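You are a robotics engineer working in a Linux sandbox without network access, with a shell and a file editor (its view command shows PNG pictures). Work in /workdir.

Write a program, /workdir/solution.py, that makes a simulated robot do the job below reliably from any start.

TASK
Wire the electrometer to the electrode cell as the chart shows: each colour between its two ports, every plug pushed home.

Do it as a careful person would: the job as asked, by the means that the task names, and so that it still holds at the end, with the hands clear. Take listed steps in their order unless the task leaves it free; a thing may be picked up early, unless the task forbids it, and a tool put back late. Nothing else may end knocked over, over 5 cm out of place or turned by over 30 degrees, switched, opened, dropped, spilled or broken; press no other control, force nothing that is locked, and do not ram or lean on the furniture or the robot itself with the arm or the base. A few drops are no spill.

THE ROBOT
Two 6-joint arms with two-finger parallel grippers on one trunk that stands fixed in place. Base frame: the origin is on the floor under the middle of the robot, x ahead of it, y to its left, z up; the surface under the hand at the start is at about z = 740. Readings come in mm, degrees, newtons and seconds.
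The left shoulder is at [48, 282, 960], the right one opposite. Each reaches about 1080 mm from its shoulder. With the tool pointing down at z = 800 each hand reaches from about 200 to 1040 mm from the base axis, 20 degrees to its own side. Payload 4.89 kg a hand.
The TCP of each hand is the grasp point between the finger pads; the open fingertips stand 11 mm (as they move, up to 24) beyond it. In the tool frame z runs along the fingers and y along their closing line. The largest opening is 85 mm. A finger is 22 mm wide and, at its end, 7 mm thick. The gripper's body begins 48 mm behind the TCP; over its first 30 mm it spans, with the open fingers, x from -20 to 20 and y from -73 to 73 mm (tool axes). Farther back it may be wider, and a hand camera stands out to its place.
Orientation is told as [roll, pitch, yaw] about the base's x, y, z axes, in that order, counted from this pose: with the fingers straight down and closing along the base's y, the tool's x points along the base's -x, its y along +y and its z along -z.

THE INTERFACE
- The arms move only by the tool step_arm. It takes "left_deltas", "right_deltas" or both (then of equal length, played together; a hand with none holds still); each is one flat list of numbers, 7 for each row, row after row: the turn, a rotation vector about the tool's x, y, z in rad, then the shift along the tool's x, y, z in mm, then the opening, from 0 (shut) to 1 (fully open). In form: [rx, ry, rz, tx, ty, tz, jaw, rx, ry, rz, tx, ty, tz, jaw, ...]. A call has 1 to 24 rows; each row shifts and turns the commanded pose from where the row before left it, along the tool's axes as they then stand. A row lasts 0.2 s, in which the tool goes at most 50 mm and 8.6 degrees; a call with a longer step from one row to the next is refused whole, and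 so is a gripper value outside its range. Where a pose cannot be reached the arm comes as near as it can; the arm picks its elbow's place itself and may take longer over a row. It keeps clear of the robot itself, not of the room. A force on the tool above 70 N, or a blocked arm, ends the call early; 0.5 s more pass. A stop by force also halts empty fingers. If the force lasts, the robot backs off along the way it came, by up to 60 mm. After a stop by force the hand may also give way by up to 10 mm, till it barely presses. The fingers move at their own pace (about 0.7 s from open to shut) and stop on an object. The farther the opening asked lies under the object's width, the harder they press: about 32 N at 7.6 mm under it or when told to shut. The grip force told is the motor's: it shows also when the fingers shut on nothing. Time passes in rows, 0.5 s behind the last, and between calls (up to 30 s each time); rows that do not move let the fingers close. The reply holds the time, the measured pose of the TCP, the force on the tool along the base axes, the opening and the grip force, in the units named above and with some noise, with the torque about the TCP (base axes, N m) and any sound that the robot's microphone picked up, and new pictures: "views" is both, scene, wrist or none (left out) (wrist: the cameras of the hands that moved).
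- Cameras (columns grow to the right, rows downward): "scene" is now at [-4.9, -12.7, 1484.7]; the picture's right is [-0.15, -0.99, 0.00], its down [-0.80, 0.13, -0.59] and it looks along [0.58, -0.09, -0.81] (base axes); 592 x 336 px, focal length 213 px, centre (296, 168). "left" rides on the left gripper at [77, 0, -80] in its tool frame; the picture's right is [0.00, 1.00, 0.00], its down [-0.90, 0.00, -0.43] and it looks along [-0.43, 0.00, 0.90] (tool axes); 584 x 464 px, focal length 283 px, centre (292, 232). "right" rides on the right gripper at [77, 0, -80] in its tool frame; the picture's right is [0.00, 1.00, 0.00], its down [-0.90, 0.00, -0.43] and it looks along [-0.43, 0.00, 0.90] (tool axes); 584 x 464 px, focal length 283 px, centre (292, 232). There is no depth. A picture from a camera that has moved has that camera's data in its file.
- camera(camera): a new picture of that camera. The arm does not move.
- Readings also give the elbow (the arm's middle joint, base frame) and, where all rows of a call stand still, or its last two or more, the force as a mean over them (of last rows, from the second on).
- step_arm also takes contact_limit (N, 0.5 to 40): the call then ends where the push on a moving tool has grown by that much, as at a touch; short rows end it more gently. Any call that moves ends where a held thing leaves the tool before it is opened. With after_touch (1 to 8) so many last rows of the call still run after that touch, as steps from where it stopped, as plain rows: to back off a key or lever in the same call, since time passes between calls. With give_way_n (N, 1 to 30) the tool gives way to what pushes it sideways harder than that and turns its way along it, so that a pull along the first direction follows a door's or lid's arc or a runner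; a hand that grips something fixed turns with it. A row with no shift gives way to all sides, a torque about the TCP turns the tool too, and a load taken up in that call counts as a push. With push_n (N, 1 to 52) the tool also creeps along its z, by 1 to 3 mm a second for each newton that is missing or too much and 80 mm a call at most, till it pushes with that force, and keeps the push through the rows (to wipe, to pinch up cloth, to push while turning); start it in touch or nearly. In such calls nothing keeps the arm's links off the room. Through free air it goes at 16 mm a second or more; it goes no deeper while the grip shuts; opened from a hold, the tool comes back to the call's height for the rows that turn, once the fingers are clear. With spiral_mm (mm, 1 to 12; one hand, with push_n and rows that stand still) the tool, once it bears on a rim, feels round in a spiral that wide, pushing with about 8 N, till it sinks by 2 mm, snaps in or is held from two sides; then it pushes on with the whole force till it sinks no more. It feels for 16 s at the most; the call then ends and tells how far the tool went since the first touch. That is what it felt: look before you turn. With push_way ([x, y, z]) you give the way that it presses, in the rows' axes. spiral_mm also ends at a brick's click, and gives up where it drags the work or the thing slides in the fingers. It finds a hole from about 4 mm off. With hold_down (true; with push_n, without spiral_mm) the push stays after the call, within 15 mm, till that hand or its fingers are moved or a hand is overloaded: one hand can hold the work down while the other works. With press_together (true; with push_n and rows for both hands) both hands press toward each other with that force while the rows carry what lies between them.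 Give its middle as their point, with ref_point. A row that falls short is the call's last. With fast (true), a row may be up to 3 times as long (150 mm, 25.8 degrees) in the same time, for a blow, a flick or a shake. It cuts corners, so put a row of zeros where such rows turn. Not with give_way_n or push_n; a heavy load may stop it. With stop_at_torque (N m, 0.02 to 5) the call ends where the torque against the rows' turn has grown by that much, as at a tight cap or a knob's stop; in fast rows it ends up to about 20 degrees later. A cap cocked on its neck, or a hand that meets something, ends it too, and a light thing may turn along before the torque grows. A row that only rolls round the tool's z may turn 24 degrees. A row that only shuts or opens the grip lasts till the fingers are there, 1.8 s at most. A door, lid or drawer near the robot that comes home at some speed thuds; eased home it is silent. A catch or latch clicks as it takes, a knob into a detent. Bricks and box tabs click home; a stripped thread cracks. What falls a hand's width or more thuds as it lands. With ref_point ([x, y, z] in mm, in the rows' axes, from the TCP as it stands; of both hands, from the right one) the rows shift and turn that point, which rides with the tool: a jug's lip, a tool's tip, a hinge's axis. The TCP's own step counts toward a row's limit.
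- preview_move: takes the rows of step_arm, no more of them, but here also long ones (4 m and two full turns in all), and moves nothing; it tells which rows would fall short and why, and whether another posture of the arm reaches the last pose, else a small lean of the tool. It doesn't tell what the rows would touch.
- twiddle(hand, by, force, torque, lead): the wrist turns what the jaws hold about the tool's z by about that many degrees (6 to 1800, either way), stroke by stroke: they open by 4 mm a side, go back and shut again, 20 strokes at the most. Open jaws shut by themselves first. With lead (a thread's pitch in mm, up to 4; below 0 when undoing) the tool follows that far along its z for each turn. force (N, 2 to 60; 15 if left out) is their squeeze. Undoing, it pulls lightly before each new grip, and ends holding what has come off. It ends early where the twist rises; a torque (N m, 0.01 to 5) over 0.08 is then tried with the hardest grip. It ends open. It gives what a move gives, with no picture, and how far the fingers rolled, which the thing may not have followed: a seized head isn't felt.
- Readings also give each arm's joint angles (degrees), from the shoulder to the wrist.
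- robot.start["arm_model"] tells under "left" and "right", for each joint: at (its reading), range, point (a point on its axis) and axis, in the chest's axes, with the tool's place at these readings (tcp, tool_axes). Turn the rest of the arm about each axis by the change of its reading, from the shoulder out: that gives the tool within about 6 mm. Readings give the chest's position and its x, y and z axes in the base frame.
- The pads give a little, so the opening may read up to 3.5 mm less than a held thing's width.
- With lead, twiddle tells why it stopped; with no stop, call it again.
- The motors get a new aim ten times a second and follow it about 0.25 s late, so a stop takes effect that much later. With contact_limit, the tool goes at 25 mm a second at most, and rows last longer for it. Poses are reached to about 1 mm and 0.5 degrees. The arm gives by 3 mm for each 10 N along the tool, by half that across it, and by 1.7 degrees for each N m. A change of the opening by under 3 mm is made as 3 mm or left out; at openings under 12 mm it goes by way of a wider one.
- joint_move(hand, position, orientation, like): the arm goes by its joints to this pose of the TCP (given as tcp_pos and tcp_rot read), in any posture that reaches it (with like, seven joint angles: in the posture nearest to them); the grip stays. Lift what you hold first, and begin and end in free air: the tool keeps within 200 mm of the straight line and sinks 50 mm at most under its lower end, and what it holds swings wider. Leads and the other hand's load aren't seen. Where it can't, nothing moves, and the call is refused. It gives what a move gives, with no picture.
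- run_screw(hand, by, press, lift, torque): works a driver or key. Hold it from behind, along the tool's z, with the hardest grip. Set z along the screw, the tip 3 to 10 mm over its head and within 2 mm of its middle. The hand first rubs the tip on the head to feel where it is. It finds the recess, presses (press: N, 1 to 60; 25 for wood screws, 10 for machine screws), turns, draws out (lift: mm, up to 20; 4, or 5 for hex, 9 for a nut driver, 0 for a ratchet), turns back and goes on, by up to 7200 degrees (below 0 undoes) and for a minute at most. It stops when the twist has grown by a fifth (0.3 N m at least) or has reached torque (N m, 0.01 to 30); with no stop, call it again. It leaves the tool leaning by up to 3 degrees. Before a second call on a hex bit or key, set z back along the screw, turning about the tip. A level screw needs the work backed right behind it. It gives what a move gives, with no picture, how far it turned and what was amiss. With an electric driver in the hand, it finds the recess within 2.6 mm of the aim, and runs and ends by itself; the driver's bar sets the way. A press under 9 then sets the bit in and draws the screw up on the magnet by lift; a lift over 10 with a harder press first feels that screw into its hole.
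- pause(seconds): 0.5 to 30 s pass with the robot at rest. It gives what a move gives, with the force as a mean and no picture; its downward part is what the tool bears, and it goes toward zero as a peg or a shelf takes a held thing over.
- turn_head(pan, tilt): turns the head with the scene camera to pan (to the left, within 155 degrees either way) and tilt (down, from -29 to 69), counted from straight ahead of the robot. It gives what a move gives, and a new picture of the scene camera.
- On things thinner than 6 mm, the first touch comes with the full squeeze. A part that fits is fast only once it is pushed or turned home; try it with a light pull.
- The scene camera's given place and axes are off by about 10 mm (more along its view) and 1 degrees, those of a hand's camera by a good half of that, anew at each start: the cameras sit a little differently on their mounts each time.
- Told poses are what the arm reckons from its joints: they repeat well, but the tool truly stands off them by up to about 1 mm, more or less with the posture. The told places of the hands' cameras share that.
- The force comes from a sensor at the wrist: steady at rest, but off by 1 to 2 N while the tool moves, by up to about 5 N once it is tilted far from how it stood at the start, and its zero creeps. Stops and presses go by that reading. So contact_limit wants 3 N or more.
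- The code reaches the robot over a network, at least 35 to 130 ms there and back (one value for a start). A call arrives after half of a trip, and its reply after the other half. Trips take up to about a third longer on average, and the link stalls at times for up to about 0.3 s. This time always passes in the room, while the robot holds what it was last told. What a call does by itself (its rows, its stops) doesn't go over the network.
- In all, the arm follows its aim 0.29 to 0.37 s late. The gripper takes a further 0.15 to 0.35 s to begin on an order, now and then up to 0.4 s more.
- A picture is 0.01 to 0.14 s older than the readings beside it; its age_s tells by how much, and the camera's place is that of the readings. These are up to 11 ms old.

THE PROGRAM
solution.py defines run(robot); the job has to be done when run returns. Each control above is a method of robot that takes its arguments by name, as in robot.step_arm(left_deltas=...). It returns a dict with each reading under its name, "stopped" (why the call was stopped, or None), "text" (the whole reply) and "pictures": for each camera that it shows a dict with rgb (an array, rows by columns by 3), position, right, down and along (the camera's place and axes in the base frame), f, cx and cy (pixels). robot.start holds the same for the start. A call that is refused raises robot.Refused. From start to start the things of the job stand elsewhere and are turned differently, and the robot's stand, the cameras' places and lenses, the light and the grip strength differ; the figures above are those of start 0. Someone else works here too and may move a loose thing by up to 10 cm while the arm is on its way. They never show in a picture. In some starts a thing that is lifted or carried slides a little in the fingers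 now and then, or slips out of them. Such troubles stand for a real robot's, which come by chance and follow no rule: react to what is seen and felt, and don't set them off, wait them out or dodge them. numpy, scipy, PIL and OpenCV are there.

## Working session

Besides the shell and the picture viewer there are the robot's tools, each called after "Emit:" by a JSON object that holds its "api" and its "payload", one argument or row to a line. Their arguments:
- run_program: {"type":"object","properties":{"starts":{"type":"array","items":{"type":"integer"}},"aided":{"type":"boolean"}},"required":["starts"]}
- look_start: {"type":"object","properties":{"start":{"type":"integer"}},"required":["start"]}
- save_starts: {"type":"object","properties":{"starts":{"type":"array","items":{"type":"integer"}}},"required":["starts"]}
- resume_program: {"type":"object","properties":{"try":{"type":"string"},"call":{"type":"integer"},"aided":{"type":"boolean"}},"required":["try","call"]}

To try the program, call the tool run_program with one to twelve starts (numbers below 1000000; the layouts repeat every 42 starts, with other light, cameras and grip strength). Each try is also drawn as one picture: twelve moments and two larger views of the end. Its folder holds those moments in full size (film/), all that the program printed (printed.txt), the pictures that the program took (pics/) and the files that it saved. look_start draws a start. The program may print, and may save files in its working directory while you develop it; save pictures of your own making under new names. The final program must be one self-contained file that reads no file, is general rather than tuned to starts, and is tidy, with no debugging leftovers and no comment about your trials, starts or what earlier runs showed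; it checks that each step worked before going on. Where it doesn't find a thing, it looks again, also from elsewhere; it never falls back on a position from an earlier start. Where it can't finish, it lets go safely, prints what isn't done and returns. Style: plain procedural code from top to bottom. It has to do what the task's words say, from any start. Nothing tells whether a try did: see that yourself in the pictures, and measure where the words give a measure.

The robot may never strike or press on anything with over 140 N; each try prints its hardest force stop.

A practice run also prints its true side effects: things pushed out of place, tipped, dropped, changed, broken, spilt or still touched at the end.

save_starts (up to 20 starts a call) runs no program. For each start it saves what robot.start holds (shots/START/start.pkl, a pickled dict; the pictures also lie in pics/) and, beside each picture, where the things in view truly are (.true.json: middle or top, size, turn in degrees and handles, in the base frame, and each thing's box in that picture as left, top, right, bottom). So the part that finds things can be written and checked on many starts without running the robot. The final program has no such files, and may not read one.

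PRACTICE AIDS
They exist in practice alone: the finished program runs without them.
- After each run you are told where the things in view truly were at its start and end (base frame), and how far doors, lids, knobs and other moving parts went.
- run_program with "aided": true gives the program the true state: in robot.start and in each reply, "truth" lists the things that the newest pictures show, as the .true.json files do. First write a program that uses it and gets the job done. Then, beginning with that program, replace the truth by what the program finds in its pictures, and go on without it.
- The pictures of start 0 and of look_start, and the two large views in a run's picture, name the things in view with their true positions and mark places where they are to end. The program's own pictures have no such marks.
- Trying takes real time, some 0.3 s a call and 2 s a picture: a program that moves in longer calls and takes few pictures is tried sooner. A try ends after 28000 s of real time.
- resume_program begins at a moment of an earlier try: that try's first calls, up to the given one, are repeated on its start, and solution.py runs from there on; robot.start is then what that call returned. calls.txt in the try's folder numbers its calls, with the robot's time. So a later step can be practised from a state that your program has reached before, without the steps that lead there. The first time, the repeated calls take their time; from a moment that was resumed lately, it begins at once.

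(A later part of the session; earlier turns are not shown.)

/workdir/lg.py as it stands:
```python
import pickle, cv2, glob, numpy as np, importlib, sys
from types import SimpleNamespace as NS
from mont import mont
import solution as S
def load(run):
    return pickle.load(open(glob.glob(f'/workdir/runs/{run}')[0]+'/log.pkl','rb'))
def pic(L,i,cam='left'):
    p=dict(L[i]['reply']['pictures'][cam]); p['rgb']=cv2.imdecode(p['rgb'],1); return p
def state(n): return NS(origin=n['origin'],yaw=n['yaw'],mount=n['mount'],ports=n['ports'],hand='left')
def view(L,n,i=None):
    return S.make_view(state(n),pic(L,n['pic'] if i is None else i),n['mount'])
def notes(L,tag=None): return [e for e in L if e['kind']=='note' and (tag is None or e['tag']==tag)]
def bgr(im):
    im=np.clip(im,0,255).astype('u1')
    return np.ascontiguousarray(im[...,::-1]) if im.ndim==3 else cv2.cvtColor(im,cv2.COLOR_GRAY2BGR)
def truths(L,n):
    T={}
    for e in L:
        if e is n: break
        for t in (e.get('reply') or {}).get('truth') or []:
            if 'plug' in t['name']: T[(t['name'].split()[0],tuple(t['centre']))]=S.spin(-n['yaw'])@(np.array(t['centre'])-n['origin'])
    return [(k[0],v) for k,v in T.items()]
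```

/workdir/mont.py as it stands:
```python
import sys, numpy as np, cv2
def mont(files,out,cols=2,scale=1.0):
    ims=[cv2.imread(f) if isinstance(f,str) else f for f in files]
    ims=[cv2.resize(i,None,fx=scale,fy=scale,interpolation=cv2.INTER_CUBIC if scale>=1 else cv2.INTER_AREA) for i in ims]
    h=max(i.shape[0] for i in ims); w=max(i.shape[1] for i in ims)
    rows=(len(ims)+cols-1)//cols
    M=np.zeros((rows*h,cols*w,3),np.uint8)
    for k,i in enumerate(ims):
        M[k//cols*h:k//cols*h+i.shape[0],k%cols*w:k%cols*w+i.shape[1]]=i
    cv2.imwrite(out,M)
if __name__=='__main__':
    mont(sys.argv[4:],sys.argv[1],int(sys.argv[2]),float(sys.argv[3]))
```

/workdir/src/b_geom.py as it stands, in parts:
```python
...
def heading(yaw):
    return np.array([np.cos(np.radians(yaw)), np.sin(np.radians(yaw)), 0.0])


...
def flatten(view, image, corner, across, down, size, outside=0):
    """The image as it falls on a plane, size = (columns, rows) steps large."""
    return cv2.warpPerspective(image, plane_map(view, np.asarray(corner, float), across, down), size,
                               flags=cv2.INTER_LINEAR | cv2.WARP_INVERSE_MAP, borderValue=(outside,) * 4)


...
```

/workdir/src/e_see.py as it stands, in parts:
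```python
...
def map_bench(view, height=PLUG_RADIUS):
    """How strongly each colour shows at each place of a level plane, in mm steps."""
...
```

```bash
cd /workdir; grep -v -E " gap | survey" runs/010_start3/notes.txt | cut -c1-170; grep " gap " runs/010_start3/notes.txt | tail -10
```

```text
9 t25 cal
12 t32 chart
14 t39 step action=connect cost=9.11 what=(white@[-74, -81]/70 grip(c3 t0 r-10 l0) 9)
15 t45 hover colour=white was=([-73.7, -81.4, 6.5] 70.10) now=([-73.1, -81.3, 6.5] 70.17) score=0.88
15 t45 grip pose=[-78.3, -85.8, 25.5, 70.2, 0.0, -10.0] cost=3.34 cover=4.22
18 t54 inhand port=9 colour=white
19 t55 probe slant=[0.0, 0.0, 0.0] force=[-4.9, 0.8, 2.1]
20 t57 push gap=-0.03 force=[-14.0, 0.7, 3.5] heard=(heard: snap)
24 t66 step action=push_again cost=-50 what=(9)
28 t75 push gap=3.57 force=[-23.1, 1.2, 4.6] heard=()
29 t76 push gap=1.37 force=[-24.5, 0.0, 3.1] heard=()
30 t77 push gap=-1.43 force=[-25.5, 0.7, 3.7] heard=()
34 t87 step action=push_again cost=-40 what=(9)
38 t97 push gap=3.17 force=[-23.1, 1.6, 4.7] heard=()
39 t98 push gap=0.67 force=[-25.3, 2.4, 3.3] heard=()
40 t99 push gap=-1.53 force=[-27.0, 0.7, 4.6] heard=()
44 t108 step action=push_again cost=-30 what=(9)
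48 t118 push gap=3.17 force=[-22.5, 1.8, 4.2] heard=()
49 t119 push gap=1.57 force=[-24.1, 1.1, 3.4] heard=()
50 t120 push gap=-0.63 force=[-25.1, 2.0, 3.9] heard=()
54 t129 step action=push_again cost=-20 what=(9)
58 t139 push gap=3.17 force=[-22.8, 2.4, 3.7] heard=()
59 t140 push gap=1.47 force=[-25.1, 1.6, 2.7] heard=()
60 t141 push gap=-1.23 force=[-24.8, 2.1, 3.2] heard=()
64 t150 step action=push_again cost=-10 what=(9)
68 t161 push gap=2.77 force=[-22.6, -0.5, 3.7] heard=()
69 t162 push gap=0.87 force=[-25.2, 1.1, 3.0] heard=()
70 t162 push gap=-1.53 force=[-25.7, 1.9, 3.3] heard=()
74 t172 step action=push_again cost=0 what=(9)
78 t182 push gap=3.67 force=[-22.3, 2.0, 3.8] heard=()
79 t183 push gap=0.97 force=[-24.8, 1.6, 4.3] heard=()
80 t184 push gap=-1.43 force=[-24.8, 2.1, 3.5] heard=()
84 t193 step action=push_again cost=10 what=(9)
88 t203 push gap=4.27 force=[-21.9, 2.6, 3.6] heard=()
89 t204 push gap=1.37 force=[-24.5, 2.4, 3.0] heard=()
90 t205 push gap=-0.93 force=[-24.8, 2.7, 3.5] heard=()
94 t214 step action=shift_plug cost=19.85 what=(white@[-42, -94]/65 grip(c7 t0 r-15 l0))
95 t220 hover colour=white was=([-41.8, -94.5, 6.5] 64.77) now=([-41.5, -94.5, 6.5] 65.34) score=0.98
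95 t220 grip pose=[-48.8, -97.7, 26.2, 65.3, 0.0, -15.0] cost=6.66 cover=3.11
97 t224 lay spot=[-130.0, -30.0, 6.5] turn=13.07
103 t238 step action=connect cost=6.74 what=(yellow@[-67, 82]/-90 grip(c1 t8 r0 l0) 7)
104 t245 hover colour=yellow was=([-67.2, 81.8, 6.5] -90.11) now=([-67.7, 82.0, 6.5] -90.25) score=1.05
104 t245 grip pose=[-67.6, 90.7, 25.1, -90.2, 8.0, 0.0] cost=0.86 cover=4.71
107 t254 inhand port=7 colour=yellow
108 t256 probe slant=[0.0, 0.0, 0.0] force=[-5.1, 0.8, 0.4]
109 t257 push gap=0.61 force=[-19.3, -0.3, 3.8] heard=(heard: snap)
114 t268 step action=shift_plug cost=19.97 what=(yellow@[-6, -19]/-96 grip(c8 t0 r5 l0))
115 t276 hover colour=yellow was=([-5.9, -19.3, 6.5] -95.92) now=([-5.9, -19.3, 6.5] -95.92) score=0.00
119 t287 step action=push_again cost=20 what=(9)
123 t298 push gap=4.17 force=[-21.8, 1.4, 4.0] heard=()
124 t299 push gap=1.87 force=[-24.0, -0.5, 2.5] heard=()
125 t300 push gap=-0.63 force=[-24.6, 1.9, 2.7] heard=()
130 t311 step action=connect cost=27.27 what=(blue@[-101, 338]/87 grip(c1 t0 r5 l0) 2)
131 t318 hover colour=blue was=([-101.4, 338.2, 6.5] 87.26) now=([-101.2, 338.8, 6.5] 87.38) score=1.02
131 t318 grip pose=[-99.9, 332.7, 24.6, 87.4, 0.0, 5.0] cost=1.00 cover=5.34
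135 t328 inhand port=2 colour=blue
136 t330 probe slant=[0.0, 0.0, 0.0] force=[-5.3, 0.6, 0.3]
137 t332 push gap=0.95 force=[-16.1, 0.3, 2.6] heard=(heard: snap)
143 t344 step action=connect cost=0.15 what=(yellow@[-20, -34]/-55 grip(c5 t8 r0 l0) 4)
144 t349 hover colour=yellow was=([-20.2, -34.1, 6.5] -54.64) now=([-20.2, -34.1, 6.5] -54.64) score=0.00
149 t362 step action=connect cost=15.97 what=(yellow@[-20, -34]/-55 grip(c21 t0 r15 l0) 4)
150 t369 hover colour=yellow was=([-20.4, -34.1, 6.5] -54.65) now=([-19.6, -34.8, 6.5] -53.49) score=0.00
155 t381 step action=connect cost=27.47 what=(white@[-127, -17]/49 grip(c1 t8 r0 l0) 3)
156 t387 hover colour=white was=([-127.0, -16.8, 6.5] 49.50) now=([-126.0, -17.6, 6.5] 49.66) score=0.80
156 t387 grip pose=[-131.6, -24.2, 25.1, 49.7, 8.0, 0.0] cost=0.86 cover=4.71
159 t395 inhand port=3 colour=white
160 t397 probe slant=[0.0, 0.0, 0.0] force=[-3.0, -0.2, 0.4]
161 t398 push gap=-0.21 force=[-14.3, -0.2, 4.7] heard=(heard: snap)
168 t412 step action=connect cost=11.76 what=(yellow@[-28, -41]/-34 grip(c17 t8 r0 l0) 4)
169 t417 hover colour=yellow was=([-28.4, -41.3, 6.5] -34.06) now=([-27.4, -42.3, 6.5] -34.09) score=0.00
175 t431 step action=connect cost=22.24 what=(yellow@[-28, -41]/-34 grip(c27 t0 r10 l0) 4)
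176 t436 hover colour=yellow was=([-28.2, -41.2, 6.5] -34.01) now=([-27.8, -41.8, 6.5] -33.78) score=1.03
176 t436 grip pose=[-30.8, -39.8, 25.1, -33.8, 8.0, 0.0] cost=53.81 cover=4.71
180 t446 inhand port=4 colour=yellow
181 t447 probe slant=[0.0, 0.0, 0.0] force=[-3.1, 1.9, 0.1]
182 t449 push gap=-1.10 force=[-11.6, 1.1, 1.8] heard=(heard: snap)
189 t463 step action=connect cost=29.77 what=(blue@[-133, 244]/76 grip(c1 t8 r0 l0) 5)
190 t468 hover colour=blue was=([-133.5, 244.4, 6.5] 75.75) now=([-132.9, 245.3, 6.5] 75.91) score=0.96
190 t468 grip pose=[-135.0, 236.9, 25.1, 75.9, 8.0, 0.0] cost=0.86 cover=4.71
194 t479 inhand port=5 colour=blue
195 t480 probe slant=[0.0, 0.0, 0.0] force=[-3.0, 1.4, 1.2]
196 t482 push gap=-0.05 force=[-12.7, 0.9, 1.5] heard=(heard: snap)
204 t499 step action=push_again cost=30 what=(9)
208 t509 push gap=3.77 force=[-23.1, 2.3, 4.0] heard=()
209 t510 push gap=0.97 force=[-23.8, 1.8, 1.5] heard=()
210 t511 push gap=-1.03 force=[-25.1, 2.3, 1.5] heard=()
218 t527 step action=connect cost=33.15 what=(green@[-125, -61]/9 grip(c1 t0 r5 l0) 6)
219 t531 hover colour=green was=([-125.4, -60.7, 6.5] 9.12) now=([-124.6, -60.8, 6.5] 8.93) score=1.00
219 t531 grip pose=[-130.3, -63.3, 24.6, 8.9, 0.0, 5.0] cost=1.16 cover=5.34
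222 t538 inhand port=6 colour=green
223 t540 probe slant=[0.0, 0.0, 0.0] force=[-2.5, -0.4, 0.1]
224 t542 push gap=-0.82 force=[-10.8, 0.1, 2.3] heard=(heard: snap)
233 t560 step action=push_again cost=40 what=(9)
237 t570 push gap=2.97 force=[-22.7, 1.8, 3.4] heard=()
238 t571 push gap=1.67 force=[-24.5, 0.9, 3.0] heard=()
239 t572 push gap=-1.23 force=[-27.5, 1.8, 2.0] heard=()
247 t589 step action=pull_cord cost=46.11 what=(green [-83.1, -22.7, 6.5] grip(c2 t0 r0 l-0) 50)
248 t594 cord pose=[-104.2, -60.1, 23.0, 56.1, 0.0, 0.0]
259 t624 step action=pull_cord cost=49.16 what=(green [-41.6, -187.8, 6.5] grip(c9 t0 r0 l-0) 50)
260 t629 cord pose=[-143.6, -198.0, 23.0, -9.4, 0.0, 0.0]
273 t661 step action=connect cost=30.82 what=(green@[-120, -268]/-5 grip(c1 t8 r0 l0) 0)
274 t665 hover colour=green was=([-120.5, -267.9, 6.5] -4.57) now=([-119.8, -267.9, 6.5] -4.62) score=0.98
274 t665 grip pose=[-128.4, -267.2, 25.1, -4.6, 8.0, 0.0] cost=0.86 cover=4.71
277 t675 inhand port=0 colour=green
278 t677 probe slant=[0.0, 0.0, 0.0] force=[-3.9, 1.4, 0.2]
279 t678 push gap=-0.36 force=[-14.2, 1.3, 0.8] heard=(heard: snap)
288 t696 step action=push_again cost=50 what=(9)
292 t705 push gap=3.57 force=[-22.5, 1.6, 4.3] heard=()
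293 t706 push gap=1.67 force=[-25.2, 1.8, 3.5] heard=()
294 t706 push gap=-1.43 force=[-25.4, 0.8, 3.4] heard=()
302 t724 step action=push_again cost=60 what=(9)
306 t733 push gap=3.67 force=[-22.4, 1.6, 3.4] heard=()
307 t734 push gap=1.87 force=[-24.1, 1.2, 2.8] heard=()
308 t735 push gap=-0.33 force=[-26.3, 1.7, 1.7] heard=()
317 t754 step action=push_again cost=70 what=(9)
321 t763 push gap=3.57 force=[-22.2, 0.6, 4.6] heard=()
322 t764 push gap=0.97 force=[-24.7, 1.2, 3.6] heard=()
323 t765 push gap=-1.53 force=[-25.8, 1.4, 2.3] heard=()
331 t782 step action=pull_cord cost=82.64 what=(red [-188.9, 105.7, 6.5] grip(c2 t0 r0 l-0) 50)
332 t787 cord pose=[-187.4, 148.7, 23.0, -88.8, 0.0, 0.0]
342 t814 step action=connect cost=32.31 what=(red@[-122, 152]/-104 grip(c1 t8 r0 l0) 1)
343 t819 hover colour=red was=([-122.3, 152.4, 6.5] -103.99) now=([-122.8, 151.7, 6.5] -103.72) score=1.02
343 t819 grip pose=[-120.7, 160.1, 25.1, -103.7, 8.0, 0.0] cost=0.86 cover=4.71
347 t830 inhand port=1 colour=red
348 t832 probe slant=[0.0, 0.0, 0.0] force=[-3.5, 0.7, 0.6]
349 t833 push gap=0.16 force=[-13.0, 0.0, 3.8] heard=(heard: snap)
359 t853 step action=connect cost=34.35 what=(red@[-201, 100]/-81 grip(c1 t8 r0 l0) 8)
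360 t857 hover colour=red was=([-201.4, 100.4, 6.5] -81.44) now=([-201.4, 100.6, 6.5] -81.28) score=0.99
360 t857 grip pose=[-202.7, 109.1, 25.1, -81.3, 8.0, 0.0] cost=0.86 cover=4.71
363 t866 inhand port=8 colour=red
364 t868 probe slant=[0.0, 0.0, 0.0] force=[-4.7, 0.8, -0.1]
365 t869 push gap=0.75 force=[-15.3, 0.9, 3.5] heard=(heard: snap)
372 t884 gap port=4 gap=3.62 aside=0.03 score=0.96 turn=0.19
373 t886 gap port=4 gap=-0.02 aside=-0.32 score=1.04 turn=0.18
373 t886 gap port=5 gap=0.58 aside=-0.21 score=0.98 turn=0.74
373 t886 gap port=6 gap=2.87 aside=-0.09 score=0.98 turn=0.94
374 t888 gap port=6 gap=0.30 aside=0.10 score=1.04 turn=0.27
374 t888 gap port=0 gap=-0.97 aside=-0.09 score=1.00 turn=0.96
374 t888 gap port=1 gap=2.86 aside=-0.29 score=0.94 turn=1.04
375 t890 gap port=1 gap=-0.38 aside=-0.07 score=1.02 turn=0.33
375 t890 gap port=8 gap=3.81 aside=0.28 score=0.96 turn=0.17
376 t893 gap port=8 gap=0.19 aside=-0.01 score=1.00 turn=0.29
```

View /workdir/runs/010_start3/film.png

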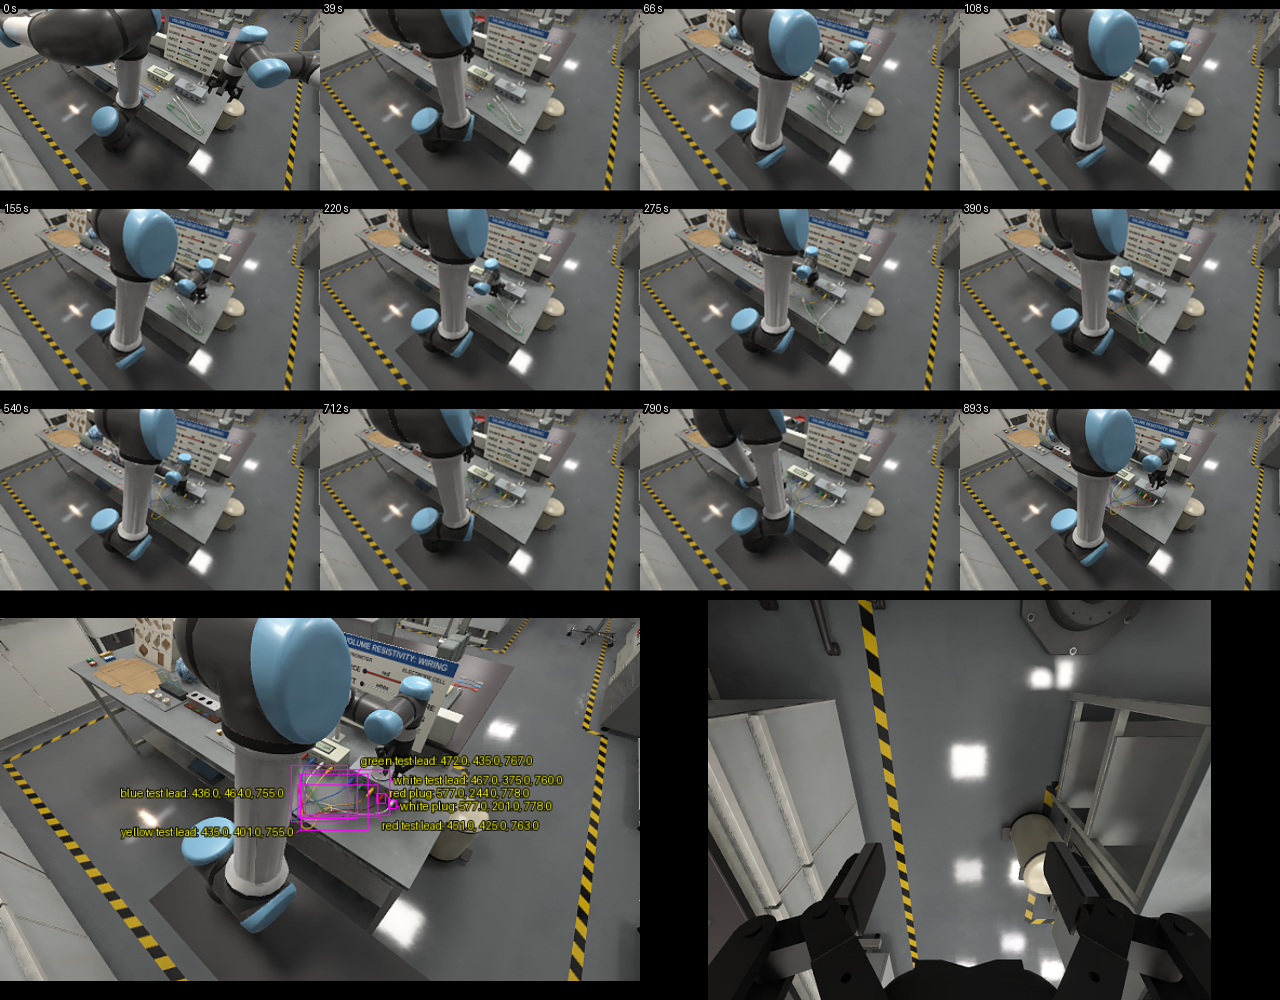

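```bash
cd /workdir && cat > steps.py <<'E'
from lg import *
L=load(sys.argv[1]); lo,hi=(int(sys.argv[2]),int(sys.argv[3])) if len(sys.argv)>3 else (0,9999)
ims=[]; sv=[]; st=1.6
def panel(sv,n):
    o={}
    for m in sv[-2:]:
        v=view(L,m); o[v.eye[1]>0]=S.flatten(v,v.rgb,[30,430,6.5],-st*S.Y,-st*S.X,(520,185))
    k=int(430/st); im=bgr(np.hstack([o.get(True,o.get(False))[:,:k],o.get(False,o.get(True))[:,k:]]))
    P=lambda p:(int((430-p[1])/st),int((30-p[0])/st))
    if n:
        for c,p,yaw,sc in n['loose']: cv2.circle(im,P(p),3,(255,0,255),1); cv2.circle(im,P(p+24*S.heading(yaw)),1,(255,0,255),-1)
        cv2.putText(im,'%d %s %s'%(n['call'],n['action'],n['what'][:52]),(2,180),0,.36,(0,0,0),3);cv2.putText(im,'%d %s %s'%(n['call'],n['action'],n['what'][:52]),(2,180),0,.36,(255,255,255),1)
    return im
for n in notes(L):
    if n['tag']=='survey': sv.append(n)
    if n['tag']=='step' and n['action']!='push_again' and lo<=n['call']<=hi: ims.append(panel(sv,n))
if hi==9999: ims.append(panel(sv,None))
mont(ims,'v/a.png',3,1)
E
python3 steps.py 010_start3; grep " gap " runs/010_start3/notes.txt | awk '{print $4,$5}' | sort | awk '{a[$1]=a[$1]" "substr($2,5)} END{for(k in a)print k,substr(a[k],1,200)}'
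```

```text
port=0  -0.83 -0.97 -1.27 1.64 1.97 1.99 2.01
port=1  -0.38 -0.51 2.69 2.86
port=2  -0.16 -0.38 -0.46 -0.46 -0.49 -0.49 -0.49 -0.50 -0.51 -0.51 -0.52 -0.53 -0.53 -0.55 -0.59 -0.60 -0.66 -0.70 -0.74 4.45 4.63 4.73 4.75 4.78 4.88 4.98 5.00 5.01 5.06 5.16 5.19 5.20 5.20 5.27 5.29 5.29 
port=3  -0.69 -0.84 -1.20 -1.27 -1.29 -1.29 -1.31 -1.31 -1.32 -1.35 -1.39 -1.40 -1.46 -1.50 -1.56 -1.57 12.18 12.19 12.27 12.71 12.89 12.90 13.01 13.13 13.36 13.44 13.50 13.56 13.71 13.89 13.99 14.92
port=4  -0.00 -0.02 -0.24 -0.54 -0.57 -0.70 0.05 0.05 0.07 0.09 0.10 0.26 0.28 0.35 3.60 3.62 3.66 3.74 3.88 3.92 3.92 3.96 3.97
port=5  -1.46 -1.54 0.49 0.49 0.53 0.58 0.71 0.78 0.80 0.80 0.86 0.98 1.11
port=6  -0.07 -0.08 0.04 0.05 0.23 0.26 0.26 0.30 0.33 2.45 2.49 2.53 2.59 2.70 2.71 2.84 2.85 2.87 2.89 2.95
port=7  0.00 0.12 0.28 0.29 0.34 0.36 0.37 0.39 0.39 0.40 0.40 0.40 0.41 0.43 0.49 0.49 0.53 0.54 0.55 0.55 0.66 0.66 0.87 3.36 3.40 3.44 3.45 3.46 3.53 3.55 3.60 3.63 3.68 3.71 3.71 3.72 3.73 3.74 3.76 3.82
port=8  0.19 3.81
port=9  -1.84 -1.98 3.79 3.99 4.24 4.37 4.69 5.15 5.26 5.52 5.58 5.62 5.65 5.66 5.92 5.92 6.16 6.21 6.24 6.29 6.32 6.33 6.34 6.40 6.40 6.55 6.59 6.71 6.73 6.75 6.75 6.89 6.89 6.94 6.97 7.07 7.14 7.17 7.25 7.
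```

View /workdir/v/a.png

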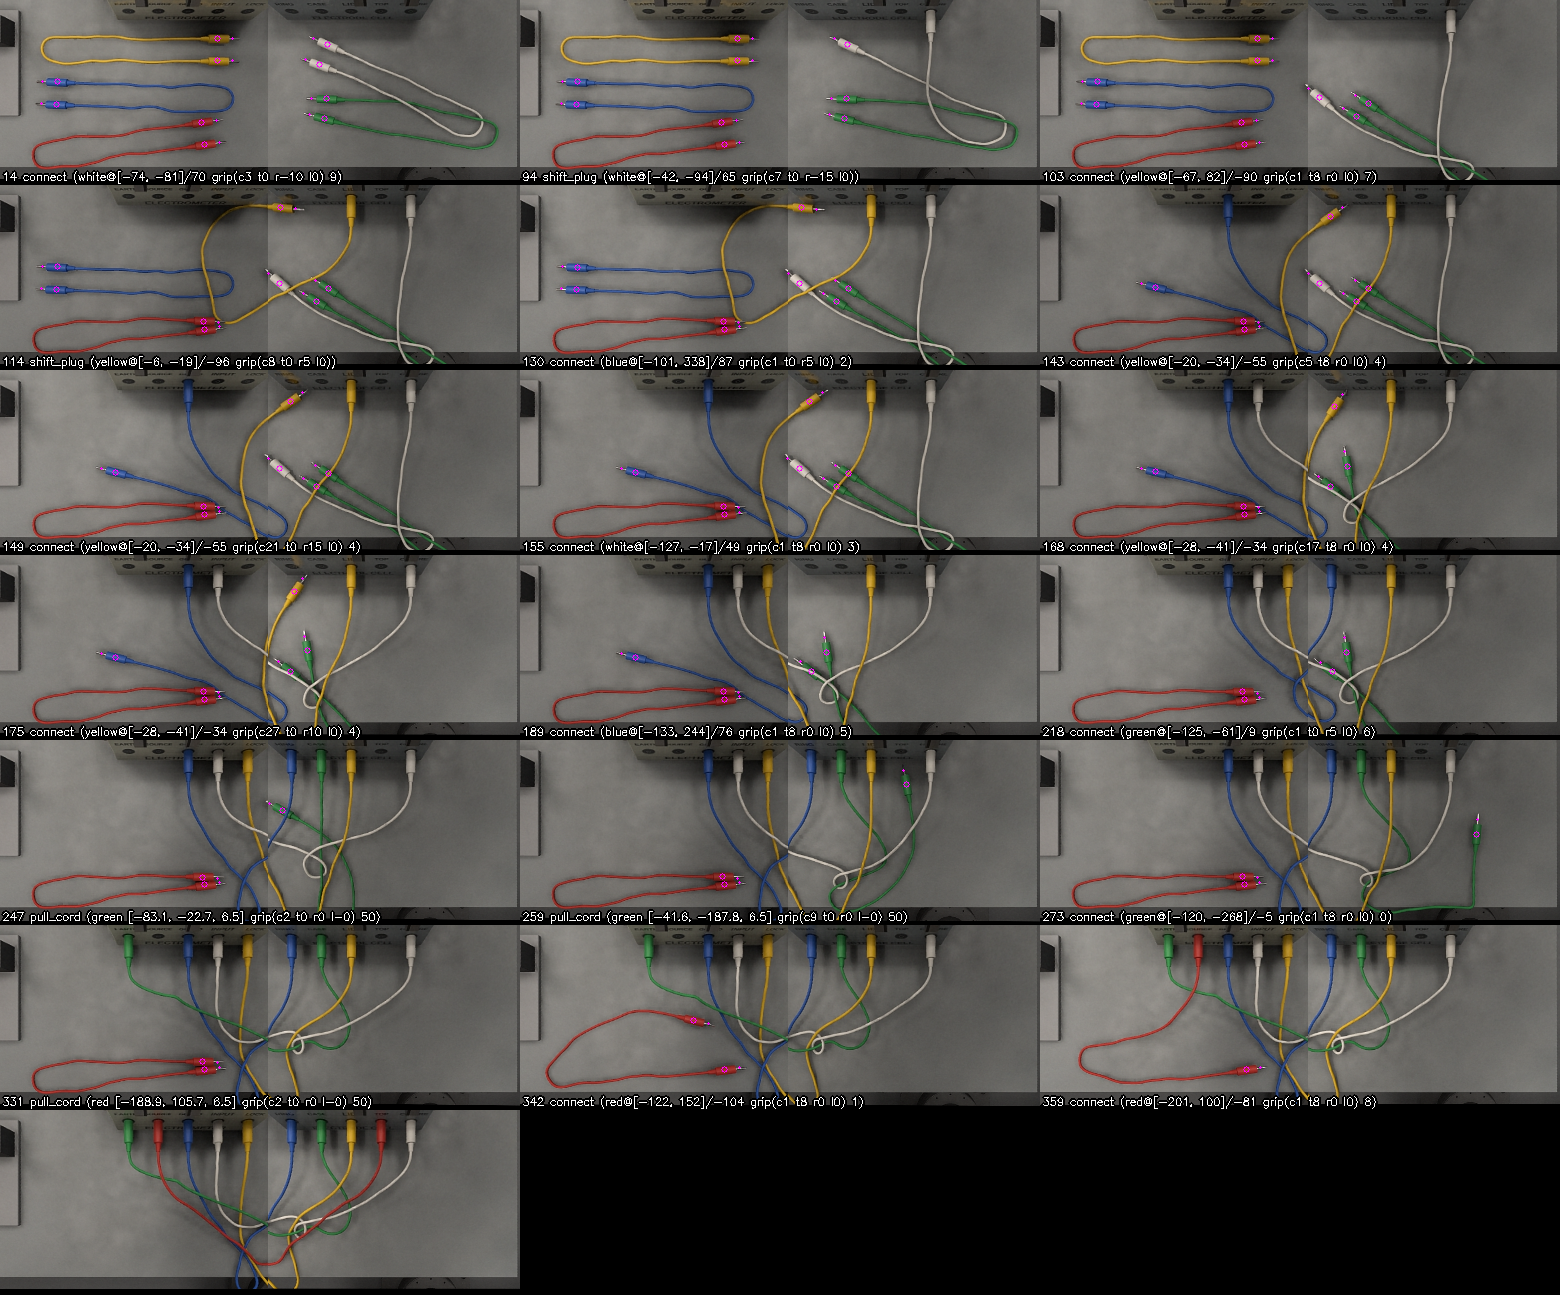

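```bash
cd /workdir && cat > t15.py <<'E'
from lg import *
L=load('010_start3'); ims=[]
def crop(c,im,p,h=45):
    r,k=(np.array(p[:2])-S.MAP_CORNER).round().astype(int)
    return cv2.resize(cv2.getRectSubPix(np.float32(im),(2*h,2*h),(float(k),float(r)))[::-1,::-1],None,fx=2.8,fy=2.8)
for n in notes(L,'hover'):
    if n['call'] in (15,115,144,169):
        v=view(L,n); c=S.map_bench(v); ims.append(cv2.resize(bgr(v.rgb)[130:382,166:418][::-1,::-1],(252,252)))
        ims.append(bgr(crop(c,c.tints[n['colour']]*200+c.seen*50,n['was'][0])))
G=notes(L,'gap')
sv=notes(L,'survey')
for n,port in [(sv[-1],9),(sv[-2],9),(sv[-1],3),(sv[-2],3),(sv[-1],2),(sv[-2],2),([g for g in G if g['port']==9][1],9),([g for g in G if g['port']==3][1],3),([g for g in G if g['port']==9][-1],9)]:
    v=view(L,n); c=S.map_bench(v,38); p=n['ports'][port]-16*S.X
    if abs(v.eye[1]-p[1])>130: continue
    ims.append(bgr(crop(c,S.flatten(v,v.rgb,np.r_[S.MAP_CORNER,38],S.Y,S.X,S.MAP_SIZE),p)))
    ims.append(bgr(crop(c,c.tints['white' if port!=2 else 'blue']*200+c.seen*50,p)))
mont(ims,'v/a.png',6,1)
E
python3 t15.py
```

```text
(no output)
```

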